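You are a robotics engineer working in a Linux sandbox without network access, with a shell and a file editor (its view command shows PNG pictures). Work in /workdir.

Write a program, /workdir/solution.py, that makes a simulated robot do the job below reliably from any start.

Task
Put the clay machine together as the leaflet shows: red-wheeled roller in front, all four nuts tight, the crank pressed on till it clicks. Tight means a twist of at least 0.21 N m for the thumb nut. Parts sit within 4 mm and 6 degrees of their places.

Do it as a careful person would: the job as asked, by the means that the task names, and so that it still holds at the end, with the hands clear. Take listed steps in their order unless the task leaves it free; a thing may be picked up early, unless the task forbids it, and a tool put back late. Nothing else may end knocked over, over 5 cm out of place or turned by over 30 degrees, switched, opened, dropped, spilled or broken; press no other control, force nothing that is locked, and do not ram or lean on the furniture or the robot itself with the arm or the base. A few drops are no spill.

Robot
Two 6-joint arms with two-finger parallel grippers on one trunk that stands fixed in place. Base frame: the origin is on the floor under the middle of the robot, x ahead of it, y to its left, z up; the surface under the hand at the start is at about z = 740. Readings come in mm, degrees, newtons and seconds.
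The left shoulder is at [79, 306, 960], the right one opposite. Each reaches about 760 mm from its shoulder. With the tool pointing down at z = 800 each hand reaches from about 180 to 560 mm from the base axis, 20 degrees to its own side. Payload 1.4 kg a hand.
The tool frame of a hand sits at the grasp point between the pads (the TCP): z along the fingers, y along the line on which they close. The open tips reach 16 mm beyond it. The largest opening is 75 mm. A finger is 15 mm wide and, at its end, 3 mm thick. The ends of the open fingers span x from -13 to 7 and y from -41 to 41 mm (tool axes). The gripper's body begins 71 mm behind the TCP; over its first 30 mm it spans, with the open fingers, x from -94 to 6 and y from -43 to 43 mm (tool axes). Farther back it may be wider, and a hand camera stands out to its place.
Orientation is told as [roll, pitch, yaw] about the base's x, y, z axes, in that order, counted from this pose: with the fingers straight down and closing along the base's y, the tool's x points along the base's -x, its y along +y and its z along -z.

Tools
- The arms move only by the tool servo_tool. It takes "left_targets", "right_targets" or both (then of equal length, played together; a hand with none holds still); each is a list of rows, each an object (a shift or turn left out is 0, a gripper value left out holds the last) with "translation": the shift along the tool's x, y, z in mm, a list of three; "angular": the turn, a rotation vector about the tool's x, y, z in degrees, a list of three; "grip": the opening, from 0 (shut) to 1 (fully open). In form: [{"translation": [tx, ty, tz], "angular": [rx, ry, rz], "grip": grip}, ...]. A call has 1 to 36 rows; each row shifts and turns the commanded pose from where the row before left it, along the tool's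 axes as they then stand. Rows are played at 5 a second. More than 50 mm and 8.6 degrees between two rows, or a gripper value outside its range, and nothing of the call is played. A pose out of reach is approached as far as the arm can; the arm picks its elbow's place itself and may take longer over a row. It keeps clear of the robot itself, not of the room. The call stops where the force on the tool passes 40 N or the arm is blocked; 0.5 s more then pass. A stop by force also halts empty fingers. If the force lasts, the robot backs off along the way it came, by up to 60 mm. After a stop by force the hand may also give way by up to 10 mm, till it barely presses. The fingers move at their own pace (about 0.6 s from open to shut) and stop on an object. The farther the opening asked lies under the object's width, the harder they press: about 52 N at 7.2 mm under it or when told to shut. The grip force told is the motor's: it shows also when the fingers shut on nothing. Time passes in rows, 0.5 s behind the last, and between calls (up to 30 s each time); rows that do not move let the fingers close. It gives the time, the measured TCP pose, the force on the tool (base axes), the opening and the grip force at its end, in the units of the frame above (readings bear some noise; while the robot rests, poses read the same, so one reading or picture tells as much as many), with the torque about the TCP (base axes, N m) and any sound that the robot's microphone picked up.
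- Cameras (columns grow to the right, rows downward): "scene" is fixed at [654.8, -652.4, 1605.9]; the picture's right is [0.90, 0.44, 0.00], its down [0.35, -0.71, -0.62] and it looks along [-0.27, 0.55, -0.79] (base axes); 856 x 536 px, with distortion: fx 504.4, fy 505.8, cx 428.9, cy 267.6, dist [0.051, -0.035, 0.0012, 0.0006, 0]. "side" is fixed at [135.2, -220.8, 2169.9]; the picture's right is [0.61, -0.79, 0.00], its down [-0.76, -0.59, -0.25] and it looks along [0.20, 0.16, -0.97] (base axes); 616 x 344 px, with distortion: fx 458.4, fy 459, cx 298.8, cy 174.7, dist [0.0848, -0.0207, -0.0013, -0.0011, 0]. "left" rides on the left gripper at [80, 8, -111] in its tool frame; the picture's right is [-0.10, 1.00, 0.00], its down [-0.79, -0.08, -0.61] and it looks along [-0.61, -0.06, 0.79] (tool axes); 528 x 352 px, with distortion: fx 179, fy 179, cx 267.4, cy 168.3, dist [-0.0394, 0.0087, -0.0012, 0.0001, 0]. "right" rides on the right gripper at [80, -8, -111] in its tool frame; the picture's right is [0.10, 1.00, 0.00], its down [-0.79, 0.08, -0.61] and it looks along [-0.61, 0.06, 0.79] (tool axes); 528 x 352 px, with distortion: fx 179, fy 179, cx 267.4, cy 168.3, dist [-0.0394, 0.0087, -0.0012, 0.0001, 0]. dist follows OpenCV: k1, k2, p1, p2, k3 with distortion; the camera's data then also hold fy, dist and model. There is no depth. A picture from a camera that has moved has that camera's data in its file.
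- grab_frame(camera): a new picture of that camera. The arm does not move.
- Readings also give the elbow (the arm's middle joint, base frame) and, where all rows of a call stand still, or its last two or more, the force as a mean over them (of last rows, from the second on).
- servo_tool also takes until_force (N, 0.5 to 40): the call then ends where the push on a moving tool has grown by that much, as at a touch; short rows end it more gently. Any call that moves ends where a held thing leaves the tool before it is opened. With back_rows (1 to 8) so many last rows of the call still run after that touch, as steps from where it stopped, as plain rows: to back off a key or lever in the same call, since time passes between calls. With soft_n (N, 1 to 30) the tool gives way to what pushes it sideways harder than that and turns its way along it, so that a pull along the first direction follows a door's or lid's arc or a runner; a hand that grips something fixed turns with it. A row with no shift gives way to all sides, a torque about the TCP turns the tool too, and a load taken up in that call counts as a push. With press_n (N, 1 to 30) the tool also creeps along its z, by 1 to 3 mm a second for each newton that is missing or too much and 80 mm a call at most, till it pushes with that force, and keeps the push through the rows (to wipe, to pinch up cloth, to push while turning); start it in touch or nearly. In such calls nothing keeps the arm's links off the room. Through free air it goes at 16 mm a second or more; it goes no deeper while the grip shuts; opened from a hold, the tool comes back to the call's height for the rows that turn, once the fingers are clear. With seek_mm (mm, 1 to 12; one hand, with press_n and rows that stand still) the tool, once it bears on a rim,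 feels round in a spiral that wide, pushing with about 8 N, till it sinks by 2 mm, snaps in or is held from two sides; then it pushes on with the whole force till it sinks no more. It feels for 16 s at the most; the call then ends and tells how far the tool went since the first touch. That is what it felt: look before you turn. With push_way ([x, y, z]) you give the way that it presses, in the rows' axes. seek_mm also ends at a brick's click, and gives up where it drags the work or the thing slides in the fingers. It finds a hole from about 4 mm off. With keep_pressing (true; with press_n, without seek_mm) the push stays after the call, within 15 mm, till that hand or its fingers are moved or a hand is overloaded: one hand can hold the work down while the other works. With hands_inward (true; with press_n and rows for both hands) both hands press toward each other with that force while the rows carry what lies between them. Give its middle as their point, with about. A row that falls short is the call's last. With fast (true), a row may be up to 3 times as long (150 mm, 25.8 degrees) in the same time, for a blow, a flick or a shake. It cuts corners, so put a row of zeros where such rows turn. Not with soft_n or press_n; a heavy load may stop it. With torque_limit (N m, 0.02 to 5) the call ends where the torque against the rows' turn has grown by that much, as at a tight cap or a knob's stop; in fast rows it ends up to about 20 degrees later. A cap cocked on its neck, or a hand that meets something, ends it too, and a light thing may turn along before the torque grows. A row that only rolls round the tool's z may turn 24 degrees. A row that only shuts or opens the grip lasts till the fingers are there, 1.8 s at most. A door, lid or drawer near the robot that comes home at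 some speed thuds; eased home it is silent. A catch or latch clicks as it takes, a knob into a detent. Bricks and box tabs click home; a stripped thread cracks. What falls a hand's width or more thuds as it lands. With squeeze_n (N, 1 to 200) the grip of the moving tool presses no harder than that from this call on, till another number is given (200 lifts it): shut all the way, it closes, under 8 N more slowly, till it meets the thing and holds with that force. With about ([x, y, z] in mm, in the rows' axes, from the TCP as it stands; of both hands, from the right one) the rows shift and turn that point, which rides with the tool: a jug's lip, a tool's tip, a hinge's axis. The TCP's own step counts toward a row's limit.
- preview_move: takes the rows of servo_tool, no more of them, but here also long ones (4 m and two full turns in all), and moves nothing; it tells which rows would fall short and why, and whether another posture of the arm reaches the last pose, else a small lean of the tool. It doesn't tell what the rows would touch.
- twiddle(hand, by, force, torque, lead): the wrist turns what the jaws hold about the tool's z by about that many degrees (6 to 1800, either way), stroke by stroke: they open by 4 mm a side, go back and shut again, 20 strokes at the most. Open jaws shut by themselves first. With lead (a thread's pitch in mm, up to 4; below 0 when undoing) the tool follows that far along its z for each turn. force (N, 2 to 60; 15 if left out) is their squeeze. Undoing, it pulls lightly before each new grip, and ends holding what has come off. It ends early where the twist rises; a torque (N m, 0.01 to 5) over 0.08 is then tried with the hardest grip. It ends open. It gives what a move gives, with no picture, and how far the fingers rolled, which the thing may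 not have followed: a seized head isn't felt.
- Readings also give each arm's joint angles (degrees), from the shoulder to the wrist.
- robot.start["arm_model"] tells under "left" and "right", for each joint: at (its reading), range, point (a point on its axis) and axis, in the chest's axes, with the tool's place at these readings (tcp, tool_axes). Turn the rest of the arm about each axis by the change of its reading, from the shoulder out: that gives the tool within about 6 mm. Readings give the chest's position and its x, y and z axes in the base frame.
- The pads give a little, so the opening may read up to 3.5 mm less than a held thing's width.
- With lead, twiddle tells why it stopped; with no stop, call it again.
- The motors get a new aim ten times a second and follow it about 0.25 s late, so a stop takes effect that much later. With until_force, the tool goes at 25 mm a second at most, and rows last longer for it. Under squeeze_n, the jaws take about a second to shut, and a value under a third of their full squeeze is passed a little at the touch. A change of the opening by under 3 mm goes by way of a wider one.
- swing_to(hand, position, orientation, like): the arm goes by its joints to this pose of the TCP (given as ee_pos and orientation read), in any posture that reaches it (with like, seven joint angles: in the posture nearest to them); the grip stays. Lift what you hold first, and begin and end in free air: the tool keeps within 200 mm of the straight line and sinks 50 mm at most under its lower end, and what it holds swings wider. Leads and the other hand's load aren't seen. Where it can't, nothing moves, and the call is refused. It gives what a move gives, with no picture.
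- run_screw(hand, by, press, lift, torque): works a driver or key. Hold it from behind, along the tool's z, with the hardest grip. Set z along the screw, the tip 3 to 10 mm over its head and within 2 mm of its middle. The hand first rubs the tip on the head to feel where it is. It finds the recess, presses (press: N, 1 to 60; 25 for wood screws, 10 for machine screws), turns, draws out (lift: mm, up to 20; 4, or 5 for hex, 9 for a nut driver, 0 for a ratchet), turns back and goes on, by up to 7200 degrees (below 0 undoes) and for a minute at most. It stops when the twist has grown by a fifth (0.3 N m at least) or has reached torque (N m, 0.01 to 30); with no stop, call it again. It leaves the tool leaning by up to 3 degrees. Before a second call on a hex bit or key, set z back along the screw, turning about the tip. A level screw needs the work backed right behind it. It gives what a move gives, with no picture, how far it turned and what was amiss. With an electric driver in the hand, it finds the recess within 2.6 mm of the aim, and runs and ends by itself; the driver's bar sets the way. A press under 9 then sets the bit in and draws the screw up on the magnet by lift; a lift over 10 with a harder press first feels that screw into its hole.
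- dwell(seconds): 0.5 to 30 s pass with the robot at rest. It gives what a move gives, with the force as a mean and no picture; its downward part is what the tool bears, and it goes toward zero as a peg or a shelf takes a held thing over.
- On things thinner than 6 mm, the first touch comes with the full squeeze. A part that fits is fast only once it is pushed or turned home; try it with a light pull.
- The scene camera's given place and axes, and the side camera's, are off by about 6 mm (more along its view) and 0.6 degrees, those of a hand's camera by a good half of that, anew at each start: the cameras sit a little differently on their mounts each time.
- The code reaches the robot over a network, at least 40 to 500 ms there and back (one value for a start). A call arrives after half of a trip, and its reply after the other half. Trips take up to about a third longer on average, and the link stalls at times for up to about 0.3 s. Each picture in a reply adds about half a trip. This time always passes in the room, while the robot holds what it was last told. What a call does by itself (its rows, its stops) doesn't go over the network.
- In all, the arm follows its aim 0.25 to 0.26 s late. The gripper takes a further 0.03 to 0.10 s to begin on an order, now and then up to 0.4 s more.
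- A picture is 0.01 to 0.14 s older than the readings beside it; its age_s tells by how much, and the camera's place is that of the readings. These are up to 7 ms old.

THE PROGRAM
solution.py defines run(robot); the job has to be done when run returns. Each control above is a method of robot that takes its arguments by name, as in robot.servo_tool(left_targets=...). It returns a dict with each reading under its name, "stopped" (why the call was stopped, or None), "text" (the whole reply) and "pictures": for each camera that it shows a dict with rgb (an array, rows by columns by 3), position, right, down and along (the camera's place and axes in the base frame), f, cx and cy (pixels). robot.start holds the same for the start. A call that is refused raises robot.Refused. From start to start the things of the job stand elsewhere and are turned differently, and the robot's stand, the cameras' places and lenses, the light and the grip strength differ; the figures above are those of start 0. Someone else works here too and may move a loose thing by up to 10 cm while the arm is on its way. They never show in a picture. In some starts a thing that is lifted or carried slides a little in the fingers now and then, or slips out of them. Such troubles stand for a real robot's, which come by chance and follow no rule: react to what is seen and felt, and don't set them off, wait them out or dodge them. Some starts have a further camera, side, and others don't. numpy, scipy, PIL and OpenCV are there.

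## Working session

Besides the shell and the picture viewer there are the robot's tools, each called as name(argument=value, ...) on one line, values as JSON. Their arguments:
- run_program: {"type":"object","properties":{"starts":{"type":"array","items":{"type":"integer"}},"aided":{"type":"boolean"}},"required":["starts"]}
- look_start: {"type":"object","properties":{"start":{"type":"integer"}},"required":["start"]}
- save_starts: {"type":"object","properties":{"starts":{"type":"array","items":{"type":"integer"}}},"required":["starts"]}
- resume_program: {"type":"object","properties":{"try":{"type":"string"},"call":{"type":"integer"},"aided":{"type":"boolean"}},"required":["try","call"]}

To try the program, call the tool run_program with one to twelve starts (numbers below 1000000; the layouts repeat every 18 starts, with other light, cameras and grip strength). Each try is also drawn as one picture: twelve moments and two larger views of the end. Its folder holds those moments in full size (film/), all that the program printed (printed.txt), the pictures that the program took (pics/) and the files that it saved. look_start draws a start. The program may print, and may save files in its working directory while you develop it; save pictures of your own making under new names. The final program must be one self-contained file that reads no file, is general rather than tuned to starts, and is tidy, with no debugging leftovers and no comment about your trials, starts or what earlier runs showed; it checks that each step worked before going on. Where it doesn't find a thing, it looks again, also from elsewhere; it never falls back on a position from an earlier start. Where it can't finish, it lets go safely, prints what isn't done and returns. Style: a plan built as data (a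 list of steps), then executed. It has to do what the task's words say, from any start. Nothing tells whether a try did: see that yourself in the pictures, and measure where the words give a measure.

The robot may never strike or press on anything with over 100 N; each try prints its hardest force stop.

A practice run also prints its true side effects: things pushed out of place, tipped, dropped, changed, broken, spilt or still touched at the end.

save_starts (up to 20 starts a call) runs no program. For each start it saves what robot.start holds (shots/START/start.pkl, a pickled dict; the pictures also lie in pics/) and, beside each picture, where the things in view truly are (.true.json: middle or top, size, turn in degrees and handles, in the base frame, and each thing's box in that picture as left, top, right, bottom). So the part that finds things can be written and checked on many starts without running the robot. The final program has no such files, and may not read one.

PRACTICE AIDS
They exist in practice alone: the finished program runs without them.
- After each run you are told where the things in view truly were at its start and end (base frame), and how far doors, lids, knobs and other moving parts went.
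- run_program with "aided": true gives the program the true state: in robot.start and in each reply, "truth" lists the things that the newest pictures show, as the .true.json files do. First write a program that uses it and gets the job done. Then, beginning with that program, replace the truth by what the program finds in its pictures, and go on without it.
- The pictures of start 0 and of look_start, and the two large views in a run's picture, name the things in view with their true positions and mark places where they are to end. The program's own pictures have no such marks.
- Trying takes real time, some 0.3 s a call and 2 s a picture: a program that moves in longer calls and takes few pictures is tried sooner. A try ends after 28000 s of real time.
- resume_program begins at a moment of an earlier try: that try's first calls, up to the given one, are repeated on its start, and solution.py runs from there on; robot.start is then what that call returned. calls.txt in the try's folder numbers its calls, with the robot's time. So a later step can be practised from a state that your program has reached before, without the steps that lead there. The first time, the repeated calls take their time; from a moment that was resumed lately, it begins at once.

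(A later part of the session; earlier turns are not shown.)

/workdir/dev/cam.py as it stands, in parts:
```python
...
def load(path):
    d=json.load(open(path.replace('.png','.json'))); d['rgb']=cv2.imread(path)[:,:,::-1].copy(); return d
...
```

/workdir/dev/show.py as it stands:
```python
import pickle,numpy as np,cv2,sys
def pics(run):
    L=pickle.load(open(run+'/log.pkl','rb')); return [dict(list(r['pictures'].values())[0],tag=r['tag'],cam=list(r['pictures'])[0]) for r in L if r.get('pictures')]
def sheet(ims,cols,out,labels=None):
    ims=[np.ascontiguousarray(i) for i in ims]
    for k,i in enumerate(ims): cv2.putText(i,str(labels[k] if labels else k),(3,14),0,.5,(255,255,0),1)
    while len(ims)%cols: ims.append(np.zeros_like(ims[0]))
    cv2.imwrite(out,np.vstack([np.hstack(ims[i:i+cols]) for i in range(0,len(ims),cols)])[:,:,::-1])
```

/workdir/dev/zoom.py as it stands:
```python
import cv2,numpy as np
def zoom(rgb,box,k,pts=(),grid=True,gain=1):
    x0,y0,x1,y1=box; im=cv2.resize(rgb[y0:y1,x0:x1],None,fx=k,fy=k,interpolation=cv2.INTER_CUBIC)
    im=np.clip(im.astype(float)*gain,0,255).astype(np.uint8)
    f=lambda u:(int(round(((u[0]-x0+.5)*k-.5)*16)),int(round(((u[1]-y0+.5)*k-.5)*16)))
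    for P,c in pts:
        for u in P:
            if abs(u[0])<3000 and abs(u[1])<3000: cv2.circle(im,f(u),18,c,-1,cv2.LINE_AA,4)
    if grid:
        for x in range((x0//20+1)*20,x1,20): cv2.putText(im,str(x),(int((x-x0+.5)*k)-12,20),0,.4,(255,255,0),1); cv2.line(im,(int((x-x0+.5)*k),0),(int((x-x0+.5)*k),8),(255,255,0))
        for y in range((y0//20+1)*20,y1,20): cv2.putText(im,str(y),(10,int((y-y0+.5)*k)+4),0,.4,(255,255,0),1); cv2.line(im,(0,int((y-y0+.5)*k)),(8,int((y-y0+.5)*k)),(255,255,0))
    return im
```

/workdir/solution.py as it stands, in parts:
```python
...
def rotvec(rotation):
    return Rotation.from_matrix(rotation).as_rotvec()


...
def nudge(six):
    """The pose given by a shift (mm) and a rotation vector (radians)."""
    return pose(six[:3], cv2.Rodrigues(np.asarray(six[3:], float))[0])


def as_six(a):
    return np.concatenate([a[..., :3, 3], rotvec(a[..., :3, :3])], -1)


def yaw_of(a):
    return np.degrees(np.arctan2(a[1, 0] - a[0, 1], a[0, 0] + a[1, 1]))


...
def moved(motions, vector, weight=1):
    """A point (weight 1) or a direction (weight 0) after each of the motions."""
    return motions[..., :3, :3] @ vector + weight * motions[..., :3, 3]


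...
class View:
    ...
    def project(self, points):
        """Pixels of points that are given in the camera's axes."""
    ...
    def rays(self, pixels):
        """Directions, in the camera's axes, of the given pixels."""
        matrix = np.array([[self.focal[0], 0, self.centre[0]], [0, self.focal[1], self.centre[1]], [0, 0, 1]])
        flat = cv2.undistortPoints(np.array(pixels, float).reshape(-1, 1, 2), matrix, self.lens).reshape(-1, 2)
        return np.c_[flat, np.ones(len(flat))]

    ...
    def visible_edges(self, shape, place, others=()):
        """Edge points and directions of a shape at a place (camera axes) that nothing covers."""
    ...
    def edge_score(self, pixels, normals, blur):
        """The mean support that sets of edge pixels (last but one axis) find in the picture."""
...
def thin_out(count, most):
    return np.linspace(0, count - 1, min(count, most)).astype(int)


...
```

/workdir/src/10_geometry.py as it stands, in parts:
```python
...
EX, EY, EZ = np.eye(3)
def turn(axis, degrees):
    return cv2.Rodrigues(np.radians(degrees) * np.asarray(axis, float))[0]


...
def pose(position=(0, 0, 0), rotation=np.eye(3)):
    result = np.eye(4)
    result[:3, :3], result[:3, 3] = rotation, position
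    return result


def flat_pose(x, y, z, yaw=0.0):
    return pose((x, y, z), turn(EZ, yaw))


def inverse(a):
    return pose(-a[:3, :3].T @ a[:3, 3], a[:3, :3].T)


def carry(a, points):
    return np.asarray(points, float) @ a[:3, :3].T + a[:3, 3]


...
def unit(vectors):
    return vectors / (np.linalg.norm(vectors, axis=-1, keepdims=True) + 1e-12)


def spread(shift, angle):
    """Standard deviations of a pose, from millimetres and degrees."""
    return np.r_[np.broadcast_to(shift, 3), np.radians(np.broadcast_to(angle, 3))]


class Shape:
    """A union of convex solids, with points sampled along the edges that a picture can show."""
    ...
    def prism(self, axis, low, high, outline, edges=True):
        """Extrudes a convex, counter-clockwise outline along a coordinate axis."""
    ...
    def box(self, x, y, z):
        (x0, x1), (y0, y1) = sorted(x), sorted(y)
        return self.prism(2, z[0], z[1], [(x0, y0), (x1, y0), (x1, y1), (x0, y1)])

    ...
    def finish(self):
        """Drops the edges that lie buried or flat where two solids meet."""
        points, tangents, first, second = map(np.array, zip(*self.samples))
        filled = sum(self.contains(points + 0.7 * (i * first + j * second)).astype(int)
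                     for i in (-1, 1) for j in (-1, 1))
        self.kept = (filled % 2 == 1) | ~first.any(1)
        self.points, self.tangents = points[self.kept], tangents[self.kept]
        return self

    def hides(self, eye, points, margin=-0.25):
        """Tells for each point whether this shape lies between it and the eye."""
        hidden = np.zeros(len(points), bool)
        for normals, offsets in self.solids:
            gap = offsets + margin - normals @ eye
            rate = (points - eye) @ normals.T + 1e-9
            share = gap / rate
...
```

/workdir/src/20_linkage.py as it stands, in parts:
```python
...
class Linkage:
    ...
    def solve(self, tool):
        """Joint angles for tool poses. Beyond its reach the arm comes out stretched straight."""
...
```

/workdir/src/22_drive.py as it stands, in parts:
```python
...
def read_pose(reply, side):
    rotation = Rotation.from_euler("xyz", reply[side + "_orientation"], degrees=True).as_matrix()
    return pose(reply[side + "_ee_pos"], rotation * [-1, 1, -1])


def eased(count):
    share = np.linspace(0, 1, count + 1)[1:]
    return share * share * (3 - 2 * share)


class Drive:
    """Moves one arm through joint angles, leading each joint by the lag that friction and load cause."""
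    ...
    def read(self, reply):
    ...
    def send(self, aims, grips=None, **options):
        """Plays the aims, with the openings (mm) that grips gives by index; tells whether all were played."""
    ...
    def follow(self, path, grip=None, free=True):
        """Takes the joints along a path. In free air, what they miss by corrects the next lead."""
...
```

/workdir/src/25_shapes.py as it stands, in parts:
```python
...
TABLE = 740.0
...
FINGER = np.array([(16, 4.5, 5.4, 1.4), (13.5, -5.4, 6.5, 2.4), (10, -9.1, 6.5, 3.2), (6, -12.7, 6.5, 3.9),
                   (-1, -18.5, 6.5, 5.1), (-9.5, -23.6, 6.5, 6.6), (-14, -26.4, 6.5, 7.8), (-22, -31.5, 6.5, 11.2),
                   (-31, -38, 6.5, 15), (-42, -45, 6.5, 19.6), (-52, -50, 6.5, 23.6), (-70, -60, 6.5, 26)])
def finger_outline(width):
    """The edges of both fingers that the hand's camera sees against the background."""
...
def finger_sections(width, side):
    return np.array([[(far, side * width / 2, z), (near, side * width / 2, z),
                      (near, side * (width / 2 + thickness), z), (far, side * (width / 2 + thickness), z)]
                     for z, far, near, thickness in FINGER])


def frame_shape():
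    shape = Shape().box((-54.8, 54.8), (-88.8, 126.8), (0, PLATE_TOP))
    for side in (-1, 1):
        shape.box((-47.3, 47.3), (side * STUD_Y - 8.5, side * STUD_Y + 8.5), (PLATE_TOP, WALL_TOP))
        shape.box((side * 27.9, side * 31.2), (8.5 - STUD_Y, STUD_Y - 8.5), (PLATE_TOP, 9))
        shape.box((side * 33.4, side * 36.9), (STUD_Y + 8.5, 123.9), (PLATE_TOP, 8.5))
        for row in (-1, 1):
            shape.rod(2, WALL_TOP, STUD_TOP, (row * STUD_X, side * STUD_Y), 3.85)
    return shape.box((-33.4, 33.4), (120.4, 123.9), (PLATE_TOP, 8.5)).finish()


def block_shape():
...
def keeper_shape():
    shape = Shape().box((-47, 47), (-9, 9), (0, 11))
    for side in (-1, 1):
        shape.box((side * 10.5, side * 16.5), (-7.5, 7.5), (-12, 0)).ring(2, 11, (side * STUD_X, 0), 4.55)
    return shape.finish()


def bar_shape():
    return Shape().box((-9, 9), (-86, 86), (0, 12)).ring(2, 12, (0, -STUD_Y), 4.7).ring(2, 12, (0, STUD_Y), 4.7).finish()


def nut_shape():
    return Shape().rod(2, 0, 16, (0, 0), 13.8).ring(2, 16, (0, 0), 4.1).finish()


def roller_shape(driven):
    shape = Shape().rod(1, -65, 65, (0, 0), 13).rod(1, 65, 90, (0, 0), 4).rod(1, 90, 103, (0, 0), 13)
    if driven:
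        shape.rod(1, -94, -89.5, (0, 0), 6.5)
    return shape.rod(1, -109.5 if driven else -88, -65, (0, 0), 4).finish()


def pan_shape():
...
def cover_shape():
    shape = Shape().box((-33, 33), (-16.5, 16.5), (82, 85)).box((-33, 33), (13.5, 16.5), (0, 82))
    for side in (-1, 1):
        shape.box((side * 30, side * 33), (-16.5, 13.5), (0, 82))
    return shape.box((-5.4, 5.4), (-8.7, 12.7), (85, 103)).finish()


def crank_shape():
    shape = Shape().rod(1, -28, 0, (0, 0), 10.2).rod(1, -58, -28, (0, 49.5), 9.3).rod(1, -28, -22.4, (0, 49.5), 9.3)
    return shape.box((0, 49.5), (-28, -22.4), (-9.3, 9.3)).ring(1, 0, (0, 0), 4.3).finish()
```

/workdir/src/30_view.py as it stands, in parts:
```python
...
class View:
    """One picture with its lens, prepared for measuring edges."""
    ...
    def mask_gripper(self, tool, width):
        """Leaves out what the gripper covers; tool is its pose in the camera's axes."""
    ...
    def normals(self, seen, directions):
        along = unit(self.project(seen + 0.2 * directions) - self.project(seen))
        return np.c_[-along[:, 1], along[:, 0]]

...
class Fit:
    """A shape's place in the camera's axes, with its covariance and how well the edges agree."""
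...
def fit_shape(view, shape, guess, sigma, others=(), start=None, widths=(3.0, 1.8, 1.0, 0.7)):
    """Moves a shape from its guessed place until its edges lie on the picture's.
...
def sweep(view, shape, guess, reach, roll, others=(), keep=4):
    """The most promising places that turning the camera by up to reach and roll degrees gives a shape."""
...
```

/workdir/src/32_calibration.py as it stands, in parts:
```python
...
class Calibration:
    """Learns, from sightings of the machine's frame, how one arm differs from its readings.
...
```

View /workdir/v/leaf.png

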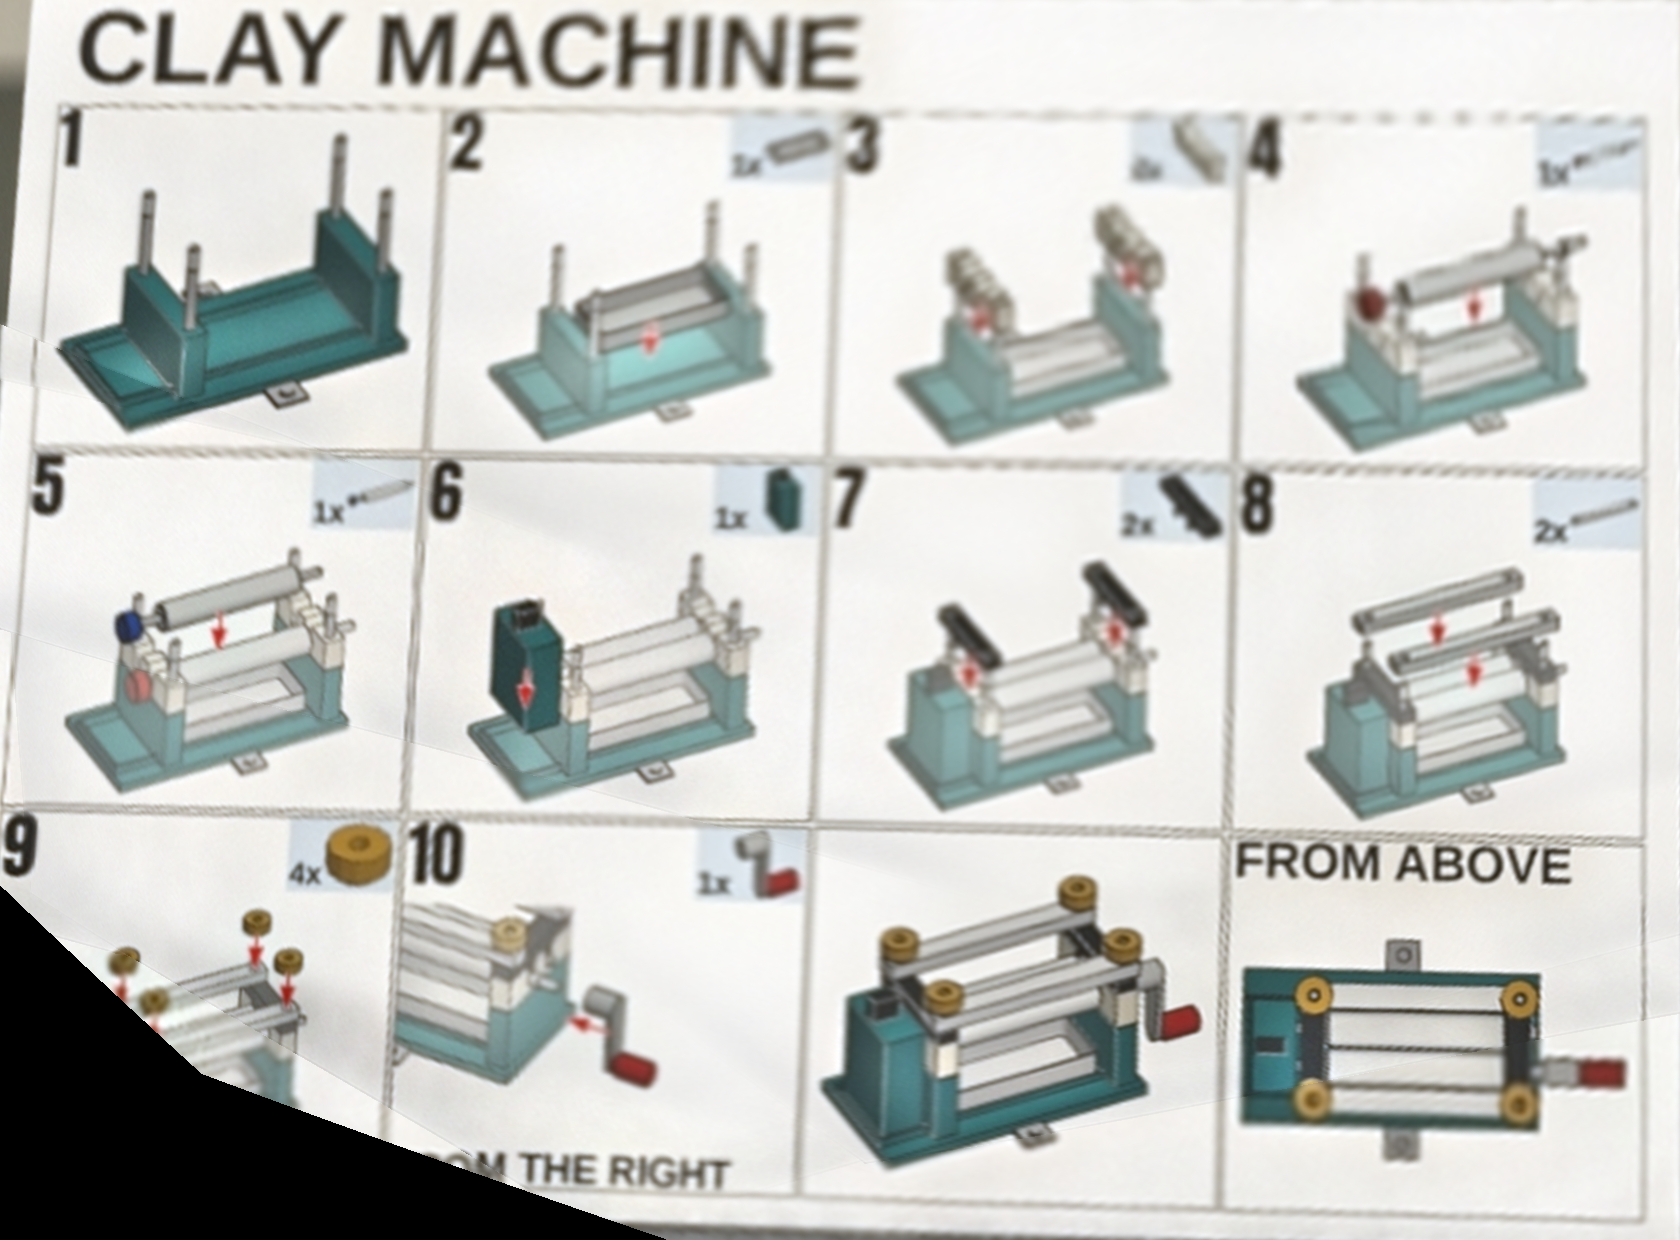

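View /workdir/start0/pics/000_scene.png

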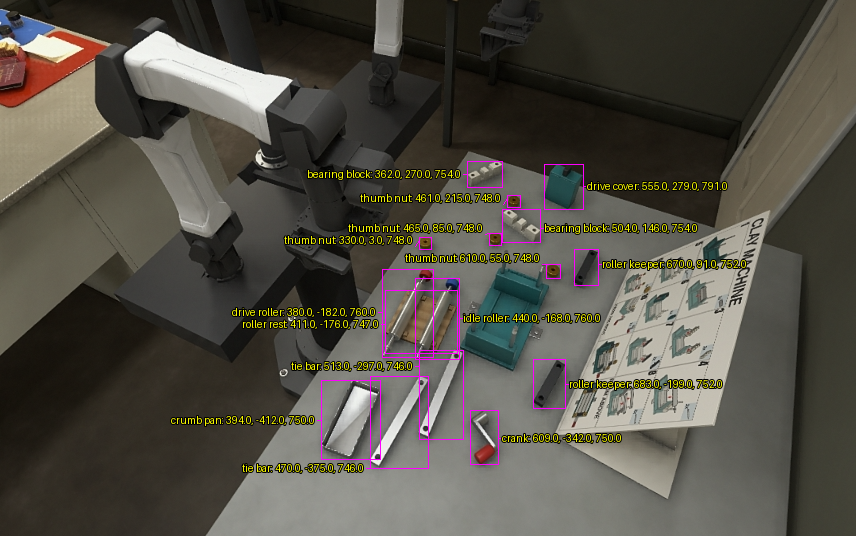

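```bash
cd /workdir && python - <<'E'
import re
p='src/10_geometry.py'; s=open(p).read()
s=s.replace('''def flat_pose(''','''def poses(positions, rotations):
    """A stack of poses."""
    result = np.zeros(np.broadcast_shapes(np.shape(positions)[:-1], np.shape(rotations)[:-2]) + (4, 4))
    result[..., :3, :3], result[..., :3, 3], result[..., 3, 3] = rotations, positions, 1
    return result


def flat_pose(''',1)
s=s.replace('''        self.points, self.tangents = points[self.kept], tangents[self.kept]
        return self
''','''        self.points, self.tangents = points[self.kept], tangents[self.kept]
        self.low, self.high = points.min(0), points.max(0)
        return self

    def gap(self, points, far=30.0):
        """Roughly how near the nearest of the points comes to the shape; below zero where one is inside."""
        points = points[((points > self.low - far) & (points < self.high + far)).all(1)]
        return min([far, *((points @ normals.T - offsets).max(1).min(initial=far) for normals, offsets in self.solids)])
''')
open(p,'w').write(s)
p='src/00_head.py'; open(p,'w').write('''from dataclasses import dataclass
from itertools import product

import cv2
import numpy as np
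from scipy.spatial import ConvexHull
from scipy.spatial.transform import Rotation
''')
p='src/25_shapes.py'; s=open(p).read()
s=s.replace('''def frame_shape():''','''def lattice(*spans):
    """All points of a grid; each span is a list of coordinates."""
    return np.array(list(product(*spans)), float)


def gripper_points(width):
    """Points on the fingers, the gripper's body and its camera, in tool axes."""
    fingers = []
    for z in np.r_[16, np.arange(13.5, -70, -6)]:
        far, near, thickness = (np.interp(-z, -FINGER[:, 0], column) for column in FINGER.T[1:])
        faces = np.outer((-1, 1), (width / 2, width / 2 + thickness)).ravel()
        fingers.append(lattice(np.linspace(far, near, 2 + int((near - far) / 7)), faces, [z]))
    body = lattice(np.linspace(-94, 6, 13), np.linspace(-43, 43, 11), [-71])
    back = lattice((-94, -44, 6), (-50, 0, 50), (-101, -140))
    stalk = lattice(np.linspace(16, 76, 6), (-20, 0, 20), [-125])
    camera = lattice((75, 88, 101), (-21, -7, 7, 21), (-110, -135))
    return np.vstack([*fingers, body, back, stalk, camera])


def frame_shape():''',1)
s+='''

def rest_shape():
    return Shape().box((-55, 55), (-55, 55), (0, 7)).finish()


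def leaflet_shape():
    """The room that the standing leaflet takes up behind the machine."""
    shape = Shape().prism(1, -260, 260, [(0, 170), (275, 312), (0, 440)])
    return shape.finish()
'''
open(p,'w').write(s)
E
cat > src/27_parts.py <<'E'
@dataclass(eq=False)
class Kind:
    """One sort of part. Its axes are those that it has in the finished machine."""

    name: str
    shape: Shape
    rest: float                   # height of its origin while it lies ready
    turns: tuple = (0, 180)       # turns about the vertical after which it looks the same
    holds: tuple = ()             # where the fingertips go, the tool's azimuth there, the width between the pads
    opening: float = 24.0         # how much wider than the part the fingers come down
    skew: float = 0.0             # degrees by which the closing jaws may turn it on the table
    lean: float = 0.0             # degrees by which it may be tilted across the jaws while it is set in
    weight: float = 0.5           # newtons


def holds(spots, azimuths, width):
    return tuple((spot, azimuth, width) for spot in spots for azimuth in azimuths)


ALONG, ACROSS = (0, 180), (-90, 90)
FRAME = Kind("frame", frame_shape(), 0, (0,))
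REST = Kind("roller rest", rest_shape(), 0)
LEAFLET = Kind("leaflet", leaflet_shape(), 0)
PAN = Kind("crumb pan", pan_shape(), 0, holds=holds([(0, y, 5) for y in (0, -20, 20)], ACROSS, 55), skew=5, lean=8)
BLOCK = Kind("bearing block", block_shape(), 0, holds=holds([(0, 0, 4)], ALONG, 18), skew=45)
DRIVE_ROLLER = Kind("drive roller", roller_shape(True), 20, (0,), holds([(0, 0, -8)], ACROSS, 26), lean=16, weight=2)
IDLE_ROLLER = Kind("idle roller", roller_shape(False), 20, (0,), holds([(0, 0, -7)], ACROSS, 26), lean=16, weight=2)
COVER = Kind("drive cover", cover_shape(), 0, (0,),
             holds([(0, 2, 88)], ALONG, 21.4) + holds([(0, 2, 88)], ACROSS, 10.8), skew=15)
KEEPER = Kind("roller keeper", keeper_shape(), 12, holds=holds([(0, 0, -1)], ALONG, 18), skew=45)
BAR = Kind("tie bar", bar_shape(), 0, holds=holds([(0, y, 1.5) for y in (0, -25, 25)], ACROSS, 18), skew=35, lean=16)
NUT = Kind("thumb nut", nut_shape(), 0, tuple(range(0, 360, 15)), holds([(0, 0, 3)], (0,), 27.6))
CRANK = Kind("crank", crank_shape(), 10.2, (0,), holds([(25, -25.2, -7)], ALONG, 5.6), opening=16, skew=15)


@dataclass(eq=False)
class Thing:
    kind: Kind
    place: np.ndarray
    fitted: bool = False

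    def gap(self, points):
        return self.kind.shape.gap(carry(inverse(self.place), points))

    def points(self):
        return carry(self.place, self.kind.shape.points)
E
cat > src/40_hand.py <<'E'
# ---------------------------------------------------------------- a hand with its camera

class Setback(Exception):
    """Something did not go as planned; the step may be tried again."""


def tool_pose(position, azimuth, pitch=0.0, roll=0.0):
    """The fingers point down, pitched forward toward the azimuth; roll tilts the line on which they close."""
    return pose(position, turn(EZ, azimuth) @ turn(EX, roll) @ turn(EY, -pitch) * [-1, 1, -1])


def lifted(tool, height):
    return pose((0, 0, height)) @ tool


class Hand:
    """One arm, steered by where its tool truly is."""

    CRUISE = TABLE + 205

    def __init__(self, robot, side):
        self.robot, self.side = robot, side
        self.drive = Drive(robot, side)
        self.linkage = self.drive.linkage
        self.calibration = Calibration(self.linkage, pose((500, 0, TABLE)))
        self.parked = self.drive.angles
        self.load, self.held = None, None
        view, outline = View(robot.start["pictures"][side]), finger_outline(self.drive.width)
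        guess = inverse(view.camera) @ read_pose(robot.start, side)
        fits = [fit_shape(view, outline, guess, spread(3, 0.4), start=s) for s in sweep(view, outline, guess, 3.5, 0)]
        self.mount = max(fits, key=lambda fit: fit.score, default=Fit(guess)).place

    def tool(self):
        return self.calibration.tool(self.drive.angles, self.drive.slack)

    def look(self):
        view = View(self.robot.grab_frame(camera=self.side)["pictures"][self.side])
        view.camera = self.tool() @ inverse(self.mount)
        view.mask_gripper(self.mount, self.drive.width)
        return view

    def strain(self, tools):
        """How near its limits the arm is at these poses: zero at ease, infinite where it must not go."""
        low, high = self.linkage.limits.T + [[4, 4, 28, 4, 8, 4], [-4, -4, -25, -4, -8, -4]]
        total = 0
        for angles in (self.calibration.angles(tools), self.linkage.solve(tools)):
            room = np.minimum(angles - low, high - angles) / [8, 8, 20, 8, 8, 8]
            total = total + np.where(room < 0, np.inf, np.maximum(1 - room, 0) ** 2).sum(-1)
        return total

    def within_reach(self, tool):
        """The pose, drawn in toward the shoulder as far as the arm needs."""
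        inward = unit((self.linkage.points[0] - tool[:3, 3]) * [1, 1, 0])
        steps = np.array([0, *np.outer(np.arange(4, 160, 4), (1, -1)).ravel()])
        choices = poses(tool[:3, 3] + np.outer(steps, inward), tool[:3, :3])
        return choices[np.argmin(np.minimum(self.strain(choices), 50) + abs(steps) / 25)]

    def line(self, start, end, pace):
        """Joint angles that take the tool straight from pose to pose, at about pace millimetres a row."""
        first, last = self.calibration.angles(np.array([start, end]))
        count = max(np.linalg.norm(end[:3, 3] - start[:3, 3]) / pace, abs(last - first).max() / 6)
        share = eased(int(count) + 3)[:, None]
        rotations = self.calibration.tool(first + share * (last - first))[:, :3, :3]
        tools = poses(start[:3, 3] + share * (end[:3, 3] - start[:3, 3]), rotations)
        tools[-1] = end
        return self.calibration.angles(tools, np.clip((last - first) / 0.3, -1, 1))

    def glide(self, *targets, pace=10.0, grip=None, free=True):
        """Moves straight through the targets."""
        corners = [self.tool(), *targets]
        path = np.vstack([self.line(a, b, pace) for a, b in zip(corners, corners[1:])])
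        if not self.drive.follow(path, grip, free):
            raise Setback(f"the {self.side} arm was stopped ({self.drive.reply['stopped']})")

    def travel(self, target, grip=None):
        """Goes to a pose high over everything that stands on the table."""
        hanging = 0 if self.load is None else self.tool()[2, 3] - carry(self.tool() @ self.held, self.load.kind.shape.points)[:, 2].min()
        height = self.CRUISE + max(0, hanging - 35)
        corners = [self.within_reach(lifted(end, height - end[2, 3])) for end in (self.tool(), target) if end[2, 3] < height]
        self.glide(*corners, target, pace=25, grip=grip)

    def grip(self, width, **options):
        self.drive.send([self.drive.aim] * 2, {0: width}, **options)
        return self.drive.width
E
cat > src/45_grasps.py <<'E'
# ---------------------------------------------------------------- choosing how to take a part

PITCHES = np.arange(-15, 46, 7.5)


def grips_of(kind):
    """All ways to hold a part: the tool's pose in the part's axes, the hold and the pitch."""
    grips = []
    for (spot, azimuth, width), pitch in product(kind.holds, PITCHES):
        tool = tool_pose((0, 0, 0), azimuth, pitch)
        drop = -carry(tool, np.vstack(finger_sections(0, 1)))[:, 2].min()
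        tool[:3, 3] = spot + drop * EZ - 0.15 * pitch * turn(EZ, azimuth)[:, 0]
        grips.append(Grip(tool, np.array(spot, float), azimuth, pitch, width))
    return grips


@dataclass(eq=False)
class Grip:
    tool: np.ndarray
    spot: np.ndarray
    azimuth: float
    pitch: float
    width: float

    def askew(self, skew, roll, gap=0.0):
        """The tool's pose when turned about the hold by skew and tilted across the jaws by roll."""
        about = pose(self.spot + 5 * EZ, turn(EZ, self.azimuth))
        raised = (self.width + gap) / 2 * abs(np.sin(np.radians(roll)))
        return lifted(about @ pose(rotation=turn(EZ, skew) @ turn(EX, roll)) @ inverse(about) @ self.tool, 0.7 * raised)


def clearance(points, things):
    return min([30.0, *(thing.gap(points) for thing in things)])


def crowding(gap, wanted):
    return np.inf if gap < 0.2 * wanted else max(0.0, 1 - gap / wanted) ** 2 * 3


def span(limit, step):
    return np.linspace(-limit, limit, 2 * int(np.ceil(limit / step)) + 1)


def cheapest(costs, extra, most=40):
    """The lowest sum of a known cost and one that is dear to find out, and its index."""
    best, choice = np.inf, None
    for index in np.argsort(costs)[:most]:
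        if costs[index] >= best:
            break
        total = costs[index] + extra(index)
        if total < best:
            best, choice = total, index
    return best, choice


def way_to_take(hand, thing, grip, others):
    """The cost, the tool's pose and the opening of the best way to get a grip on a lying part."""
    kind = thing.kind
    ways = list(product(kind.turns, span(kind.skew, 9), span(max(16, kind.lean), 4)))
    tools = np.array([thing.place @ flat_pose(0, 0, 0, a) @ grip.askew(skew, roll) for a, skew, roll in ways])
    _, skews, rolls = np.array(ways).T
    costs = hand.strain(tools) + (skews / 22) ** 2 + (rolls / 9) ** 2
    openings = np.minimum(grip.width / np.cos(np.radians(skews)) + 24 * abs(np.tan(np.radians(skews))) + kind.opening, 75)

    def crowded(index):
        points = carry(tools[index], gripper_points(openings[index]))
        high = points[points[:, 2] > tools[index, 2, 3] + 15]
        low = points[np.linalg.norm(points - tools[index, :3, 3], axis=1) > 60, 2].min() - TABLE
        return crowding(min(clearance(points, others), thing.gap(high) + 4, low), 12)

    cost, index = cheapest(costs, crowded)
    return (cost, None, None) if index is None else (cost, tools[index], openings[index])


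def way_to_set(hand, kind, grip, goals, others, rise):
    """The cost and the part's pose of the best way to set it down at one of the goals, from rise mm above."""
    ways = list(product(goals, span(kind.lean, 2)))
    tools = np.array([goal @ grip.askew(0, roll) for goal, roll in ways])
    rolls = np.array([roll for _, roll in ways])
    costs = np.maximum(hand.strain(tools), hand.strain(lifted(tools, rise))) + (rolls / 7) ** 2

    def crowded(index):
        points = carry(tools[index], gripper_points(grip.width + 6))
        return crowding(clearance(points[points[:, 2] > tools[index, 2, 3] + 12], others), 8)

    cost, index = cheapest(costs, crowded)
    return cost, None if index is None else tools[index] @ inverse(grip.tool)
E
cat > dev/truth.py <<'E'
KINDS={k.name:k for k in (PAN,BLOCK,DRIVE_ROLLER,IDLE_ROLLER,COVER,KEEPER,BAR,NUT,CRANK,REST)}
def true_things(truth):
    out=[]
    for t in truth:
        k=KINDS.get(t['name'])
        if k is None: continue
        yaw=t['yaw']+{'crumb pan':90,'bearing block':90,'roller keeper':90,'tie bar':90,'drive cover':-90}.get(k.name,0)
        off={'drive roller':(0,3,0),'idle roller':(0,-7.5,0),'crank':(-24.5,29,0)}.get(k.name,(0,0,0))
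        out.append(Thing(k,flat_pose(*t['centre'][:2],TABLE+k.rest,yaw)@pose(off)))
    return out
GOALS=[(PAN,(0,0,7),55),(BLOCK,(0,75,58),70),(BLOCK,(0,-75,58),70),(DRIVE_ROLLER,(-13.5,0,69),40),(IDLE_ROLLER,(13.5,0,69),40),(COVER,(0,103.5,7),80),
 (KEEPER,(0,75,86),42),(KEEPER,(0,-75,86),42),(BAR,(37,0,97),30),(BAR,(-37,0,97),30)]+[(NUT,(x,y,109),18) for x in(37,-37) for y in(75,-75)]
E
cat > dev/h1.py <<'E'
exec(open('/workdir/dev/env.py').read()); exec(open('dev/truth.py').read())
FR=json.load(open('dev/frames.json'))
def layout(s):
    T={}
    for f in sorted(glob.glob(f'shots/{s}/pics/*.true.json')):
        for t in json.load(open(f))['things']: T[t['name'],tuple(t['centre'])]=t
    x,y,a=FR[str(s)]; F=flat_pose(x,y,740,a)
    return F,true_things(T.values())
class Rb:
    def __init__(s,st): s.start=st
if __name__=='__main__':
  for s in range(18):
    st=pickle.load(open(f'shots/{s}/start.pkl','rb')); H=[Hand(Rb(st),h) for h in('left','right')]; F,things=layout(s); t0=time.time()
    env=[Thing(FRAME,F),Thing(LEAFLET,F)]; line=[]; left=list(things)
    for t in things:
        if not t.kind.holds: continue
        c=[min(way_to_take(h,t,g,env+[o for o in things if o is not t])[0] for g in grips_of(t.kind)) for h in H]
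        if min(c)>1: line.append('%s(%d,%d) %.1f'%(t.kind.name.split()[-1],*t.place[:2,3],min(c)))
    pl=[]
    for k,p,rise in GOALS:
        G=F@pose(p); c=[min(way_to_set(h,k,g,[G@flat_pose(0,0,0,a) for a in k.turns],env,rise)[0] for g in grips_of(k)) for h in H]
        pl.append('%.1f'%min(c)); env.append(Thing(k,G))
    print(s,len(things),'%.0fs'%(time.time()-t0),line,' '.join(pl))
E
python dev/h1.py
```

```text
0 16 37s ['keeper(683,-199) 2.2', 'keeper(670,91) 3.4', 'roller(379,-179) 1.0'] 0.0 0.0 0.0 0.0 0.1 0.3 0.1 0.0 1.4 0.0 0.0 0.0 0.0 0.0
1 16 29s ['block(689,193) 2.2', 'roller(368,-108) 1.0'] 0.0 0.0 0.0 0.0 0.5 0.6 0.1 0.0 2.7 0.0 0.0 0.0 0.0 0.0
2 16 30s ['keeper(591,-89) 2.6', 'roller(300,3) 1.0'] 0.0 0.0 0.0 0.0 0.0 0.0 0.1 0.0 0.0 0.0 0.0 0.0 0.0 0.0
3 16 26s ['roller(256,315) 1.1', 'nut(182,436) 1.1'] 0.0 0.0 0.0 0.0 0.0 0.0 0.0 0.0 0.0 0.0 0.0 0.0 0.0 0.0
4 16 28s ['roller(294,-18) 1.0', 'crank(661,-164) 2.3'] 0.0 0.0 0.0 0.0 0.0 0.0 0.1 0.0 0.0 0.0 0.0 0.0 0.0 0.0
5 16 23s ['roller(370,-36) 1.0', 'cover(737,368) inf'] 0.8 0.0 0.0 0.4 2.3 0.2 0.1 0.0 5.0 0.0 0.0 0.0 0.0 0.0
6 16 28s ['keeper(656,-215) 5.4', 'roller(289,-125) 1.0', 'crank(655,-320) inf'] 0.0 0.0 0.0 0.0 0.0 0.0 0.1 0.0 0.0 0.0 0.0 0.0 0.0 0.0
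7 16 25s ['keeper(635,53) 1.5', 'roller(317,-5) 1.0'] 0.0 0.0 0.0 0.0 0.0 0.0 0.1 0.0 0.0 0.0 0.0 0.0 0.0 0.0
8 16 29s ['roller(325,-149) 1.0'] 0.0 0.0 0.0 0.0 0.3 0.9 0.1 0.0 2.2 0.0 0.0 0.0 0.0 0.0
9 16 25s ['keeper(675,-115) 2.1', 'keeper(610,-2) 1.2', 'roller(349,-171) 1.0'] 0.0 0.0 0.0 0.0 0.3 0.3 0.1 0.0 2.2 0.0 0.0 0.0 0.0 0.0
10 16 30s ['bar(659,-51) 4.6', 'roller(305,24) 1.0'] 0.0 0.0 0.0 0.0 0.0 0.0 0.1 0.0 0.0 0.0 0.0 0.0 0.0 0.0
11 16 33s ['keeper(622,226) 1.5', 'roller(305,119) 1.0'] 0.0 0.0 0.0 0.0 0.0 0.0 0.0 0.0 0.0 0.0 0.0 0.0 0.0 0.0
12 16 28s ['roller(375,-10) 1.0'] 0.0 0.0 0.0 0.0 0.4 0.0 0.1 0.0 2.1 0.0 0.0 0.0 0.0 0.0
13 16 24s ['block(646,185) 1.2', 'keeper(616,-45) 1.3', 'roller(309,-66) 1.0'] 0.0 0.0 0.0 0.0 0.0 0.0 0.1 0.0 0.0 0.0 0.0 0.0 0.0 0.0
14 16 21s ['block(700,224) 8.9', 'roller(304,-44) 1.0'] 0.0 0.0 0.0 0.0 0.0 0.0 0.1 0.0 0.0 0.0 0.0 0.0 0.0 0.0
15 16 23s ['keeper(608,-46) 1.5', 'roller(295,22) 1.0', 'nut(665,255) inf'] 0.0 0.0 0.0 0.0 0.0 0.0 0.1 0.0 0.0 0.0 0.0 0.0 0.0 0.0
16 16 19s ['keeper(622,191) 1.1', 'keeper(688,333) 3.5', 'roller(296,-38) 1.0'] 0.0 0.0 0.0 0.0 0.0 0.0 0.1 0.0 0.1 0.0 0.0 0.0 0.0 0.0
17 16 23s ['roller(344,-82) 1.0'] 0.0 0.0 0.0 0.0 0.4 0.3 0.1 0.0 2.1 0.0 0.0 0.0 0.0 0.0
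```

```bash
cd /workdir && python - <<'E'
p='src/00_head.py'; s=open(p).read()
s=s.replace('from itertools','from functools import cache\nfrom itertools'); open(p,'w').write(s)
p='src/25_shapes.py'; s=open(p).read()
s=s.replace('def gripper_points','@cache\ndef gripper_points'); open(p,'w').write(s)
p='src/45_grasps.py'; s=open(p).read()
s=s.replace('gripper_points(openings[index])','gripper_points(round(openings[index]))').replace('def grips_of','@cache\ndef grips_of'); open(p,'w').write(s)
E
cat > src/50_bench.py <<'E'
# ---------------------------------------------------------------- what stands on the table

def table_search(view, shape, centre, reach, yaws, keep=2):
    """The most promising level places of a shape near a point."""
    back = inverse(view.camera)
    step = 2.2 * carry(back, centre)[2] / view.focal[0]
    grid = lattice(span(reach, step), span(reach, step), [0])
    found = []
    for yaw in yaws:
        place = back @ flat_pose(*centre, yaw)
        points, tangents = view.visible_edges(shape, place)
        if len(points) >= 12:
            some = thin_out(len(points), 120)
            seen = carry(place, points[some])
            pixels = view.project(seen + (grid @ back[:3, :3].T)[:, None])
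            scores = view.edge_score(pixels, view.normals(seen, tangents[some] @ place[:3, :3].T), 2.0)
            found.append((scores.max(), flat_pose(*(centre + grid[scores.argmax()]), yaw)))
    return [place for _, place in sorted(found, key=lambda pair: -pair[0])[:keep]]


def frames_in(view):
    """Fits of the frame at the teal patches of a picture, each with its place in the room."""
    red, green, blue = np.moveaxis(view.rgb.astype(float), -1, 0)
    teal = (green - red > 0.22 * green + 3) & (blue > 0.7 * green) & (blue < 1.25 * green)
    teal = cv2.morphologyEx(teal.astype(np.uint8) * view.free, cv2.MORPH_CLOSE, np.ones((3, 3)))
    _, _, sizes, middles = cv2.connectedComponentsWithStats(teal)
    for patch in 1 + np.argsort(-sizes[1:, cv2.CC_STAT_AREA])[:3]:
        ray, eye = view.camera[:3, :3] @ view.rays(middles[patch])[0], view.camera[:3, 3]
        centre = eye + ray * (TABLE + 25 - eye[2]) / ray[2] - 25 * EZ
        if ray[2] < 0 and np.hypot(*centre[:2]) < 850:
            for guess in table_search(view, FRAME.shape, centre, 45, np.arange(-70, 71, 5)):
                fit = fit_shape(view, FRAME.shape, inverse(view.camera) @ guess, spread([20, 20, 1], [0.3, 0.3, 10]))
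                yield fit, view.camera @ fit.place


def levelled(place, height):
    return flat_pose(place[0, 3], place[1, 3], height, yaw_of(place))


class Bench:
    """The two hands, and what they know about the things on the table."""

    def __init__(self, robot):
        self.robot = robot
        self.hands = [Hand(robot, side) for side in ("left", "right")]
        self.things = []
        self.frame = None

    def find_frame(self):
        views = [View(picture) for name, picture in self.robot.start["pictures"].items() if name in ("scene", "side")]
        fit, place = max((pair for view in views for pair in frames_in(view)), key=lambda pair: pair[0].score)
        self.frame = Thing(FRAME, levelled(place, TABLE), True)
        self.things += [self.frame, Thing(LEAFLET, self.frame.place, True)]

    def others(self, *things):
        return [other for other in self.things if other not in things]

    def screens(self, hand, view, thing):
        """What may hide a thing from a camera, as shapes with their places in the camera's axes."""
        back = inverse(view.camera)
        near = [(other.kind.shape, back @ other.place) for other in self.others(thing, hand.load)
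                if other.kind is not LEAFLET and np.linalg.norm(other.place[:3, 3] - thing.place[:3, 3]) < 200]
        return near + ([] if hand.load in (None, thing) else [(hand.load.kind.shape, hand.mount @ hand.held)])

    def refit(self, hand, view, thing, sigma):
        """Fits a thing near the place where it is believed to be; sigma is how far it may have moved."""
        shape, guess, screens = thing.kind.shape, inverse(view.camera) @ thing.place, self.screens(hand, view, thing)
        doubt = hand.calibration.doubt(hand.drive.angles, hand.drive.slack, inverse(hand.mount) @ guess)
        doubt = 4 * doubt + np.diag(sigma ** 2)
        reach = 1.5 * np.degrees(np.sqrt(np.diag(doubt)[:3].max()) / np.linalg.norm(guess[:3, 3]))
        roll = 1.5 * np.degrees(np.sqrt(doubt[5, 5]))
        starts = [guess, *(sweep(view, shape, guess, min(reach, 12), min(roll, 9), screens) if reach > 1.2 else [])]
        return max((fit_shape(view, shape, guess, doubt, screens, start) for start in starts), key=lambda fit: fit.score)

    def learn(self, hand, view, fit, place, loose=0):
        hand.calibration.learn(hand.drive.angles, hand.drive.slack, inverse(hand.mount) @ fit.place,
                               fit.covariance + loose, place)
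        view.camera = hand.tool() @ inverse(hand.mount)

    def observe(self, hand):
        """Takes a picture; where it shows the frame well, that tells where the hand truly is."""
        view = hand.look()
        fit = self.refit(hand, view, self.frame, spread(1, 0.3))
        view.anchored = fit.score > 0.42 and fit.count > 120
        before = hand.tool()
        if view.anchored:
            self.learn(hand, view, fit, self.frame.place)
        self.robot.note(frame=(fit.score, fit.count), camera=view.camera, mount=hand.mount, moved=as_six(inverse(before) @ hand.tool()))  # dev
        return view

    def get_bearings(self, hand):
        """Looks at the frame from several sides."""
        toward = self.frame.place[:2, 3] - hand.linkage.points[0, :2]
        heading = np.degrees(np.arctan2(toward[1], toward[0]))
        for swing, pitch, height in (0, 10, 250), (-45, 20, 215), (35, 0, 205), (80, 15, 215), (-80, 15, 205):
            target = tool_pose(self.frame.place[:3, 3] + height * EZ, heading + swing, pitch)
            hand.travel(hand.within_reach(target))
            self.observe(hand)

    def locate(self, hand, view, thing, sigma):
        """Finds a lying part again in a picture."""
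        fit = self.refit(hand, view, thing, sigma)
        self.robot.note(**{"part": (thing.kind.name, fit.score, fit.count, view.camera @ fit.place)})  # dev
        if fit.score < 0.4:
            return False
        height = TABLE + thing.kind.rest
        self.learn(hand, view, fit, levelled(view.camera @ fit.place, height), np.diag(spread([99, 99, 0.4], [0.3, 0.3, 60]) ** 2))
        thing.place = levelled(view.camera @ fit.place, height)
        return True

    def refit_load(self, hand, view, sigma):
        """Sees how the part sits between the pads; sigma is given in the tool's axes."""
        turned = np.kron(np.eye(2), hand.held[:3, :3].T)
        turned[:3, 3:] = hand.held[:3, :3].T @ np.cross(np.eye(3), -hand.held[:3, 3])
        doubt = turned @ np.diag(sigma ** 2) @ turned.T
        fit = fit_shape(view, hand.load.kind.shape, hand.mount @ hand.held, doubt, widths=(5, 3, 1.8, 1, 0.7))
        held = inverse(hand.mount) @ fit.place
        self.robot.note(load=(hand.load.kind.name, fit.score, fit.count, held, as_six(held @ inverse(hand.held))))  # dev
        if fit.score > 0.35:
            hand.held = held
        return fit
E
cat > dev/harness.py <<'E'

# ---- dev harness
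import pickle, time, traceback, io, base64, zlib
_G = globals()
class _P(pickle.Pickler):
    def persistent_id(s, o):
        if isinstance(o, Recorder): return ('robot',)
        if isinstance(o, Kind): return ('name', next(k for k, v in _G.items() if v is o))
        if isinstance(o, type) and _G.get(o.__name__) is o and o.__module__ == Kind.__module__: return ('name', o.__name__)
class Recorder:
    def __init__(s, robot):
        s.robot, s.start, s.Refused, s.log, s.tag, s.base = robot, robot.start, robot.Refused, [], '', 0
    def __getattr__(s, name):
        if name.startswith('__'): raise AttributeError(name)
        def call(**kw):
            rep = getattr(s.robot, name)(**kw)
            s.log.append(dict(rep, call=name, args=kw, tag=s.tag, n=s.base + len(s.log) + 1))
            return rep
        return call
    def note(s, **kw):
        if s.log: s.log[-1].update(kw)
    def save(s): pickle.dump((s.start, s.log), open('log.pkl', 'wb'))
    def checkpoint(s, name, state):
        f = io.BytesIO(); n = s.base + len(s.log); _P(f).dump((n, state)); open('ck_%s.pkl' % name, 'wb').write(f.getvalue()); print('checkpoint', name, 'call', n)
    def restore(s, data=None):
        class U(pickle.Unpickler):
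            def persistent_load(u, p): return s if p[0] == 'robot' else _G[p[1]]
        s.base, state = U(io.BytesIO(data or zlib.decompress(base64.b64decode(CHECKPOINT)))).load(); return state
np.set_printoptions(precision=2, suppress=True, linewidth=200)
def six(a): return as_six(a) * [1, 1, 1, 57.3, 57.3, 57.3]
if 'run' in _G:
    _run = run
    def run(robot):
        rec = Recorder(robot)
        try: _run(rec)
        finally: rec.save()
E
cat > dev/mk.sh <<'E'
#!/bin/bash
# [CK=path/ck_x.pkl] mk.sh [extra files]: dev build
cd /workdir; (for f in src/*.py; do cat $f; echo; echo; done; cat dev/truth.py "$@" dev/harness.py
[ -n "$CK" ] && python -c "import base64,zlib;print('CHECKPOINT=%r'%base64.b64encode(zlib.compress(open('$CK','rb').read())))") > solution.py; python -c "import ast;ast.parse(open('solution.py').read())"
E
cat > dev/x0.py <<'E'
def stand(hand,target,tol=(1.5,1.5,1.5),tries=2,pace=6):
    hand.glide(target,pace=pace)
    for _ in range(tries):
        e=hand.tool()[:3,3]-target[:3,3]
        if (abs(e)<tol).all(): break
        hand.glide(target,pace=pace)
    return hand.tool()[:3,3]-target[:3,3]
def best_grip(b,h,thing,goals,rise):
    opts=[(way_to_take(h,thing,g,b.others(thing))[0]+way_to_set(h,thing.kind,g,goals,b.others(thing),rise)[0]+.002*(g.pitch-15)**2,i) for i,g in enumerate(grips_of(thing.kind))]
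    c,i=min(opts); return c,grips_of(thing.kind)[i]
def pick(b,h,thing,g):
    robot=b.robot; robot.tag='pick'
    c,tool,op=way_to_take(h,thing,g,b.others(thing))
    h.travel(h.within_reach(lifted(tool,65)),grip=op); ok=b.locate(h,b.observe(h),thing,spread([10,10,1],[.5,.5,4]))
    c,tool,op=way_to_take(h,thing,g,b.others(thing))
    h.glide(h.within_reach(lifted(tool,25)),grip=op); ok2=b.locate(h,b.observe(h),thing,spread([2,2,.5],[.5,.5,1]))
    c,tool,op=way_to_take(h,thing,g,b.others(thing))
    e=stand(h,tool); w=h.grip(0); at=h.tool()
    print('pick',thing.kind.name,h.side,'pitch',g.pitch,'az',g.azimuth,'ok',ok,ok2,'miss',e,'width',w)
    held=min((inverse(at)@thing.place@flat_pose(0,0,0,a) for a in thing.kind.turns),key=lambda t:np.linalg.norm(rotvec((t@g.tool)[:3,:3])))
    d=as_six(held@g.tool); h.load,h.held=thing,nudge(d*[1,0,1,0,1,0])@inverse(g.tool); h.drive.weight=thing.kind.weight
    h.glide(h.within_reach(lifted(h.tool(),60)))
    f=b.refit_load(h,b.observe(h),spread([3,.7,3],[1.5,4,1])); print(' inhand',round(f.score,2),f.count,six(h.held@g.tool),np.sqrt(np.diag(f.covariance))*[1,1,1,57,57,57])
E
cat > dev/x1.py <<'E'
def run(robot):
    b=Bench(robot); b.find_frame(); F=b.frame.place; print('frame',six(F)); b.things+=true_things(robot.start['truth'])
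    L,R=b.hands
    for h in (R,L):
        robot.tag='bear'; b.get_bearings(h); print([(np.round(r['frame'],2).tolist(),r['moved'][:3].round(1).tolist()) for r in robot.log[-15:] if 'frame' in r])
        if h is R: h.travel(h.calibration.tool(h.parked))
    robot.checkpoint('cal',b)
    h=L; thing=min((t for t in b.things if t.kind is BLOCK),key=lambda t:t.place[0,3]); goals=[F@flat_pose(0,75,58,a) for a in BLOCK.turns]
    c,g=best_grip(b,h,thing,goals,70); pick(b,h,thing,g)
    c,G=way_to_set(h,BLOCK,g,goals,b.others(thing),70); robot.tag='hover'
    h.travel(lifted(G,95)@inverse(h.held)); f=b.refit_load(h,b.observe(h),spread([1,.3,1],[.5,1.5,.5])); print(' inhand',round(f.score,2),f.count,six(h.held@g.tool))
    robot.checkpoint('block',(b,G,g)); robot.tag='rep'
    T=lifted(G,74)@inverse(h.held)
    for up in (20,20,20,20,20,8,8,8,8,8):
        h.glide(lifted(T,up),free=False,pace=6); h.glide(T,free=False,pace=6); print(up,six(inverse(lifted(G,74))@h.tool()@h.held),h.drive.angles-h.calibration.angles(T))
    for i in range(2): b.observe(h); print(robot.log[-1]['frame'],robot.log[-1]['moved'])
E
dev/mk.sh dev/x0.py dev/x1.py
```

```text
(no output)
```

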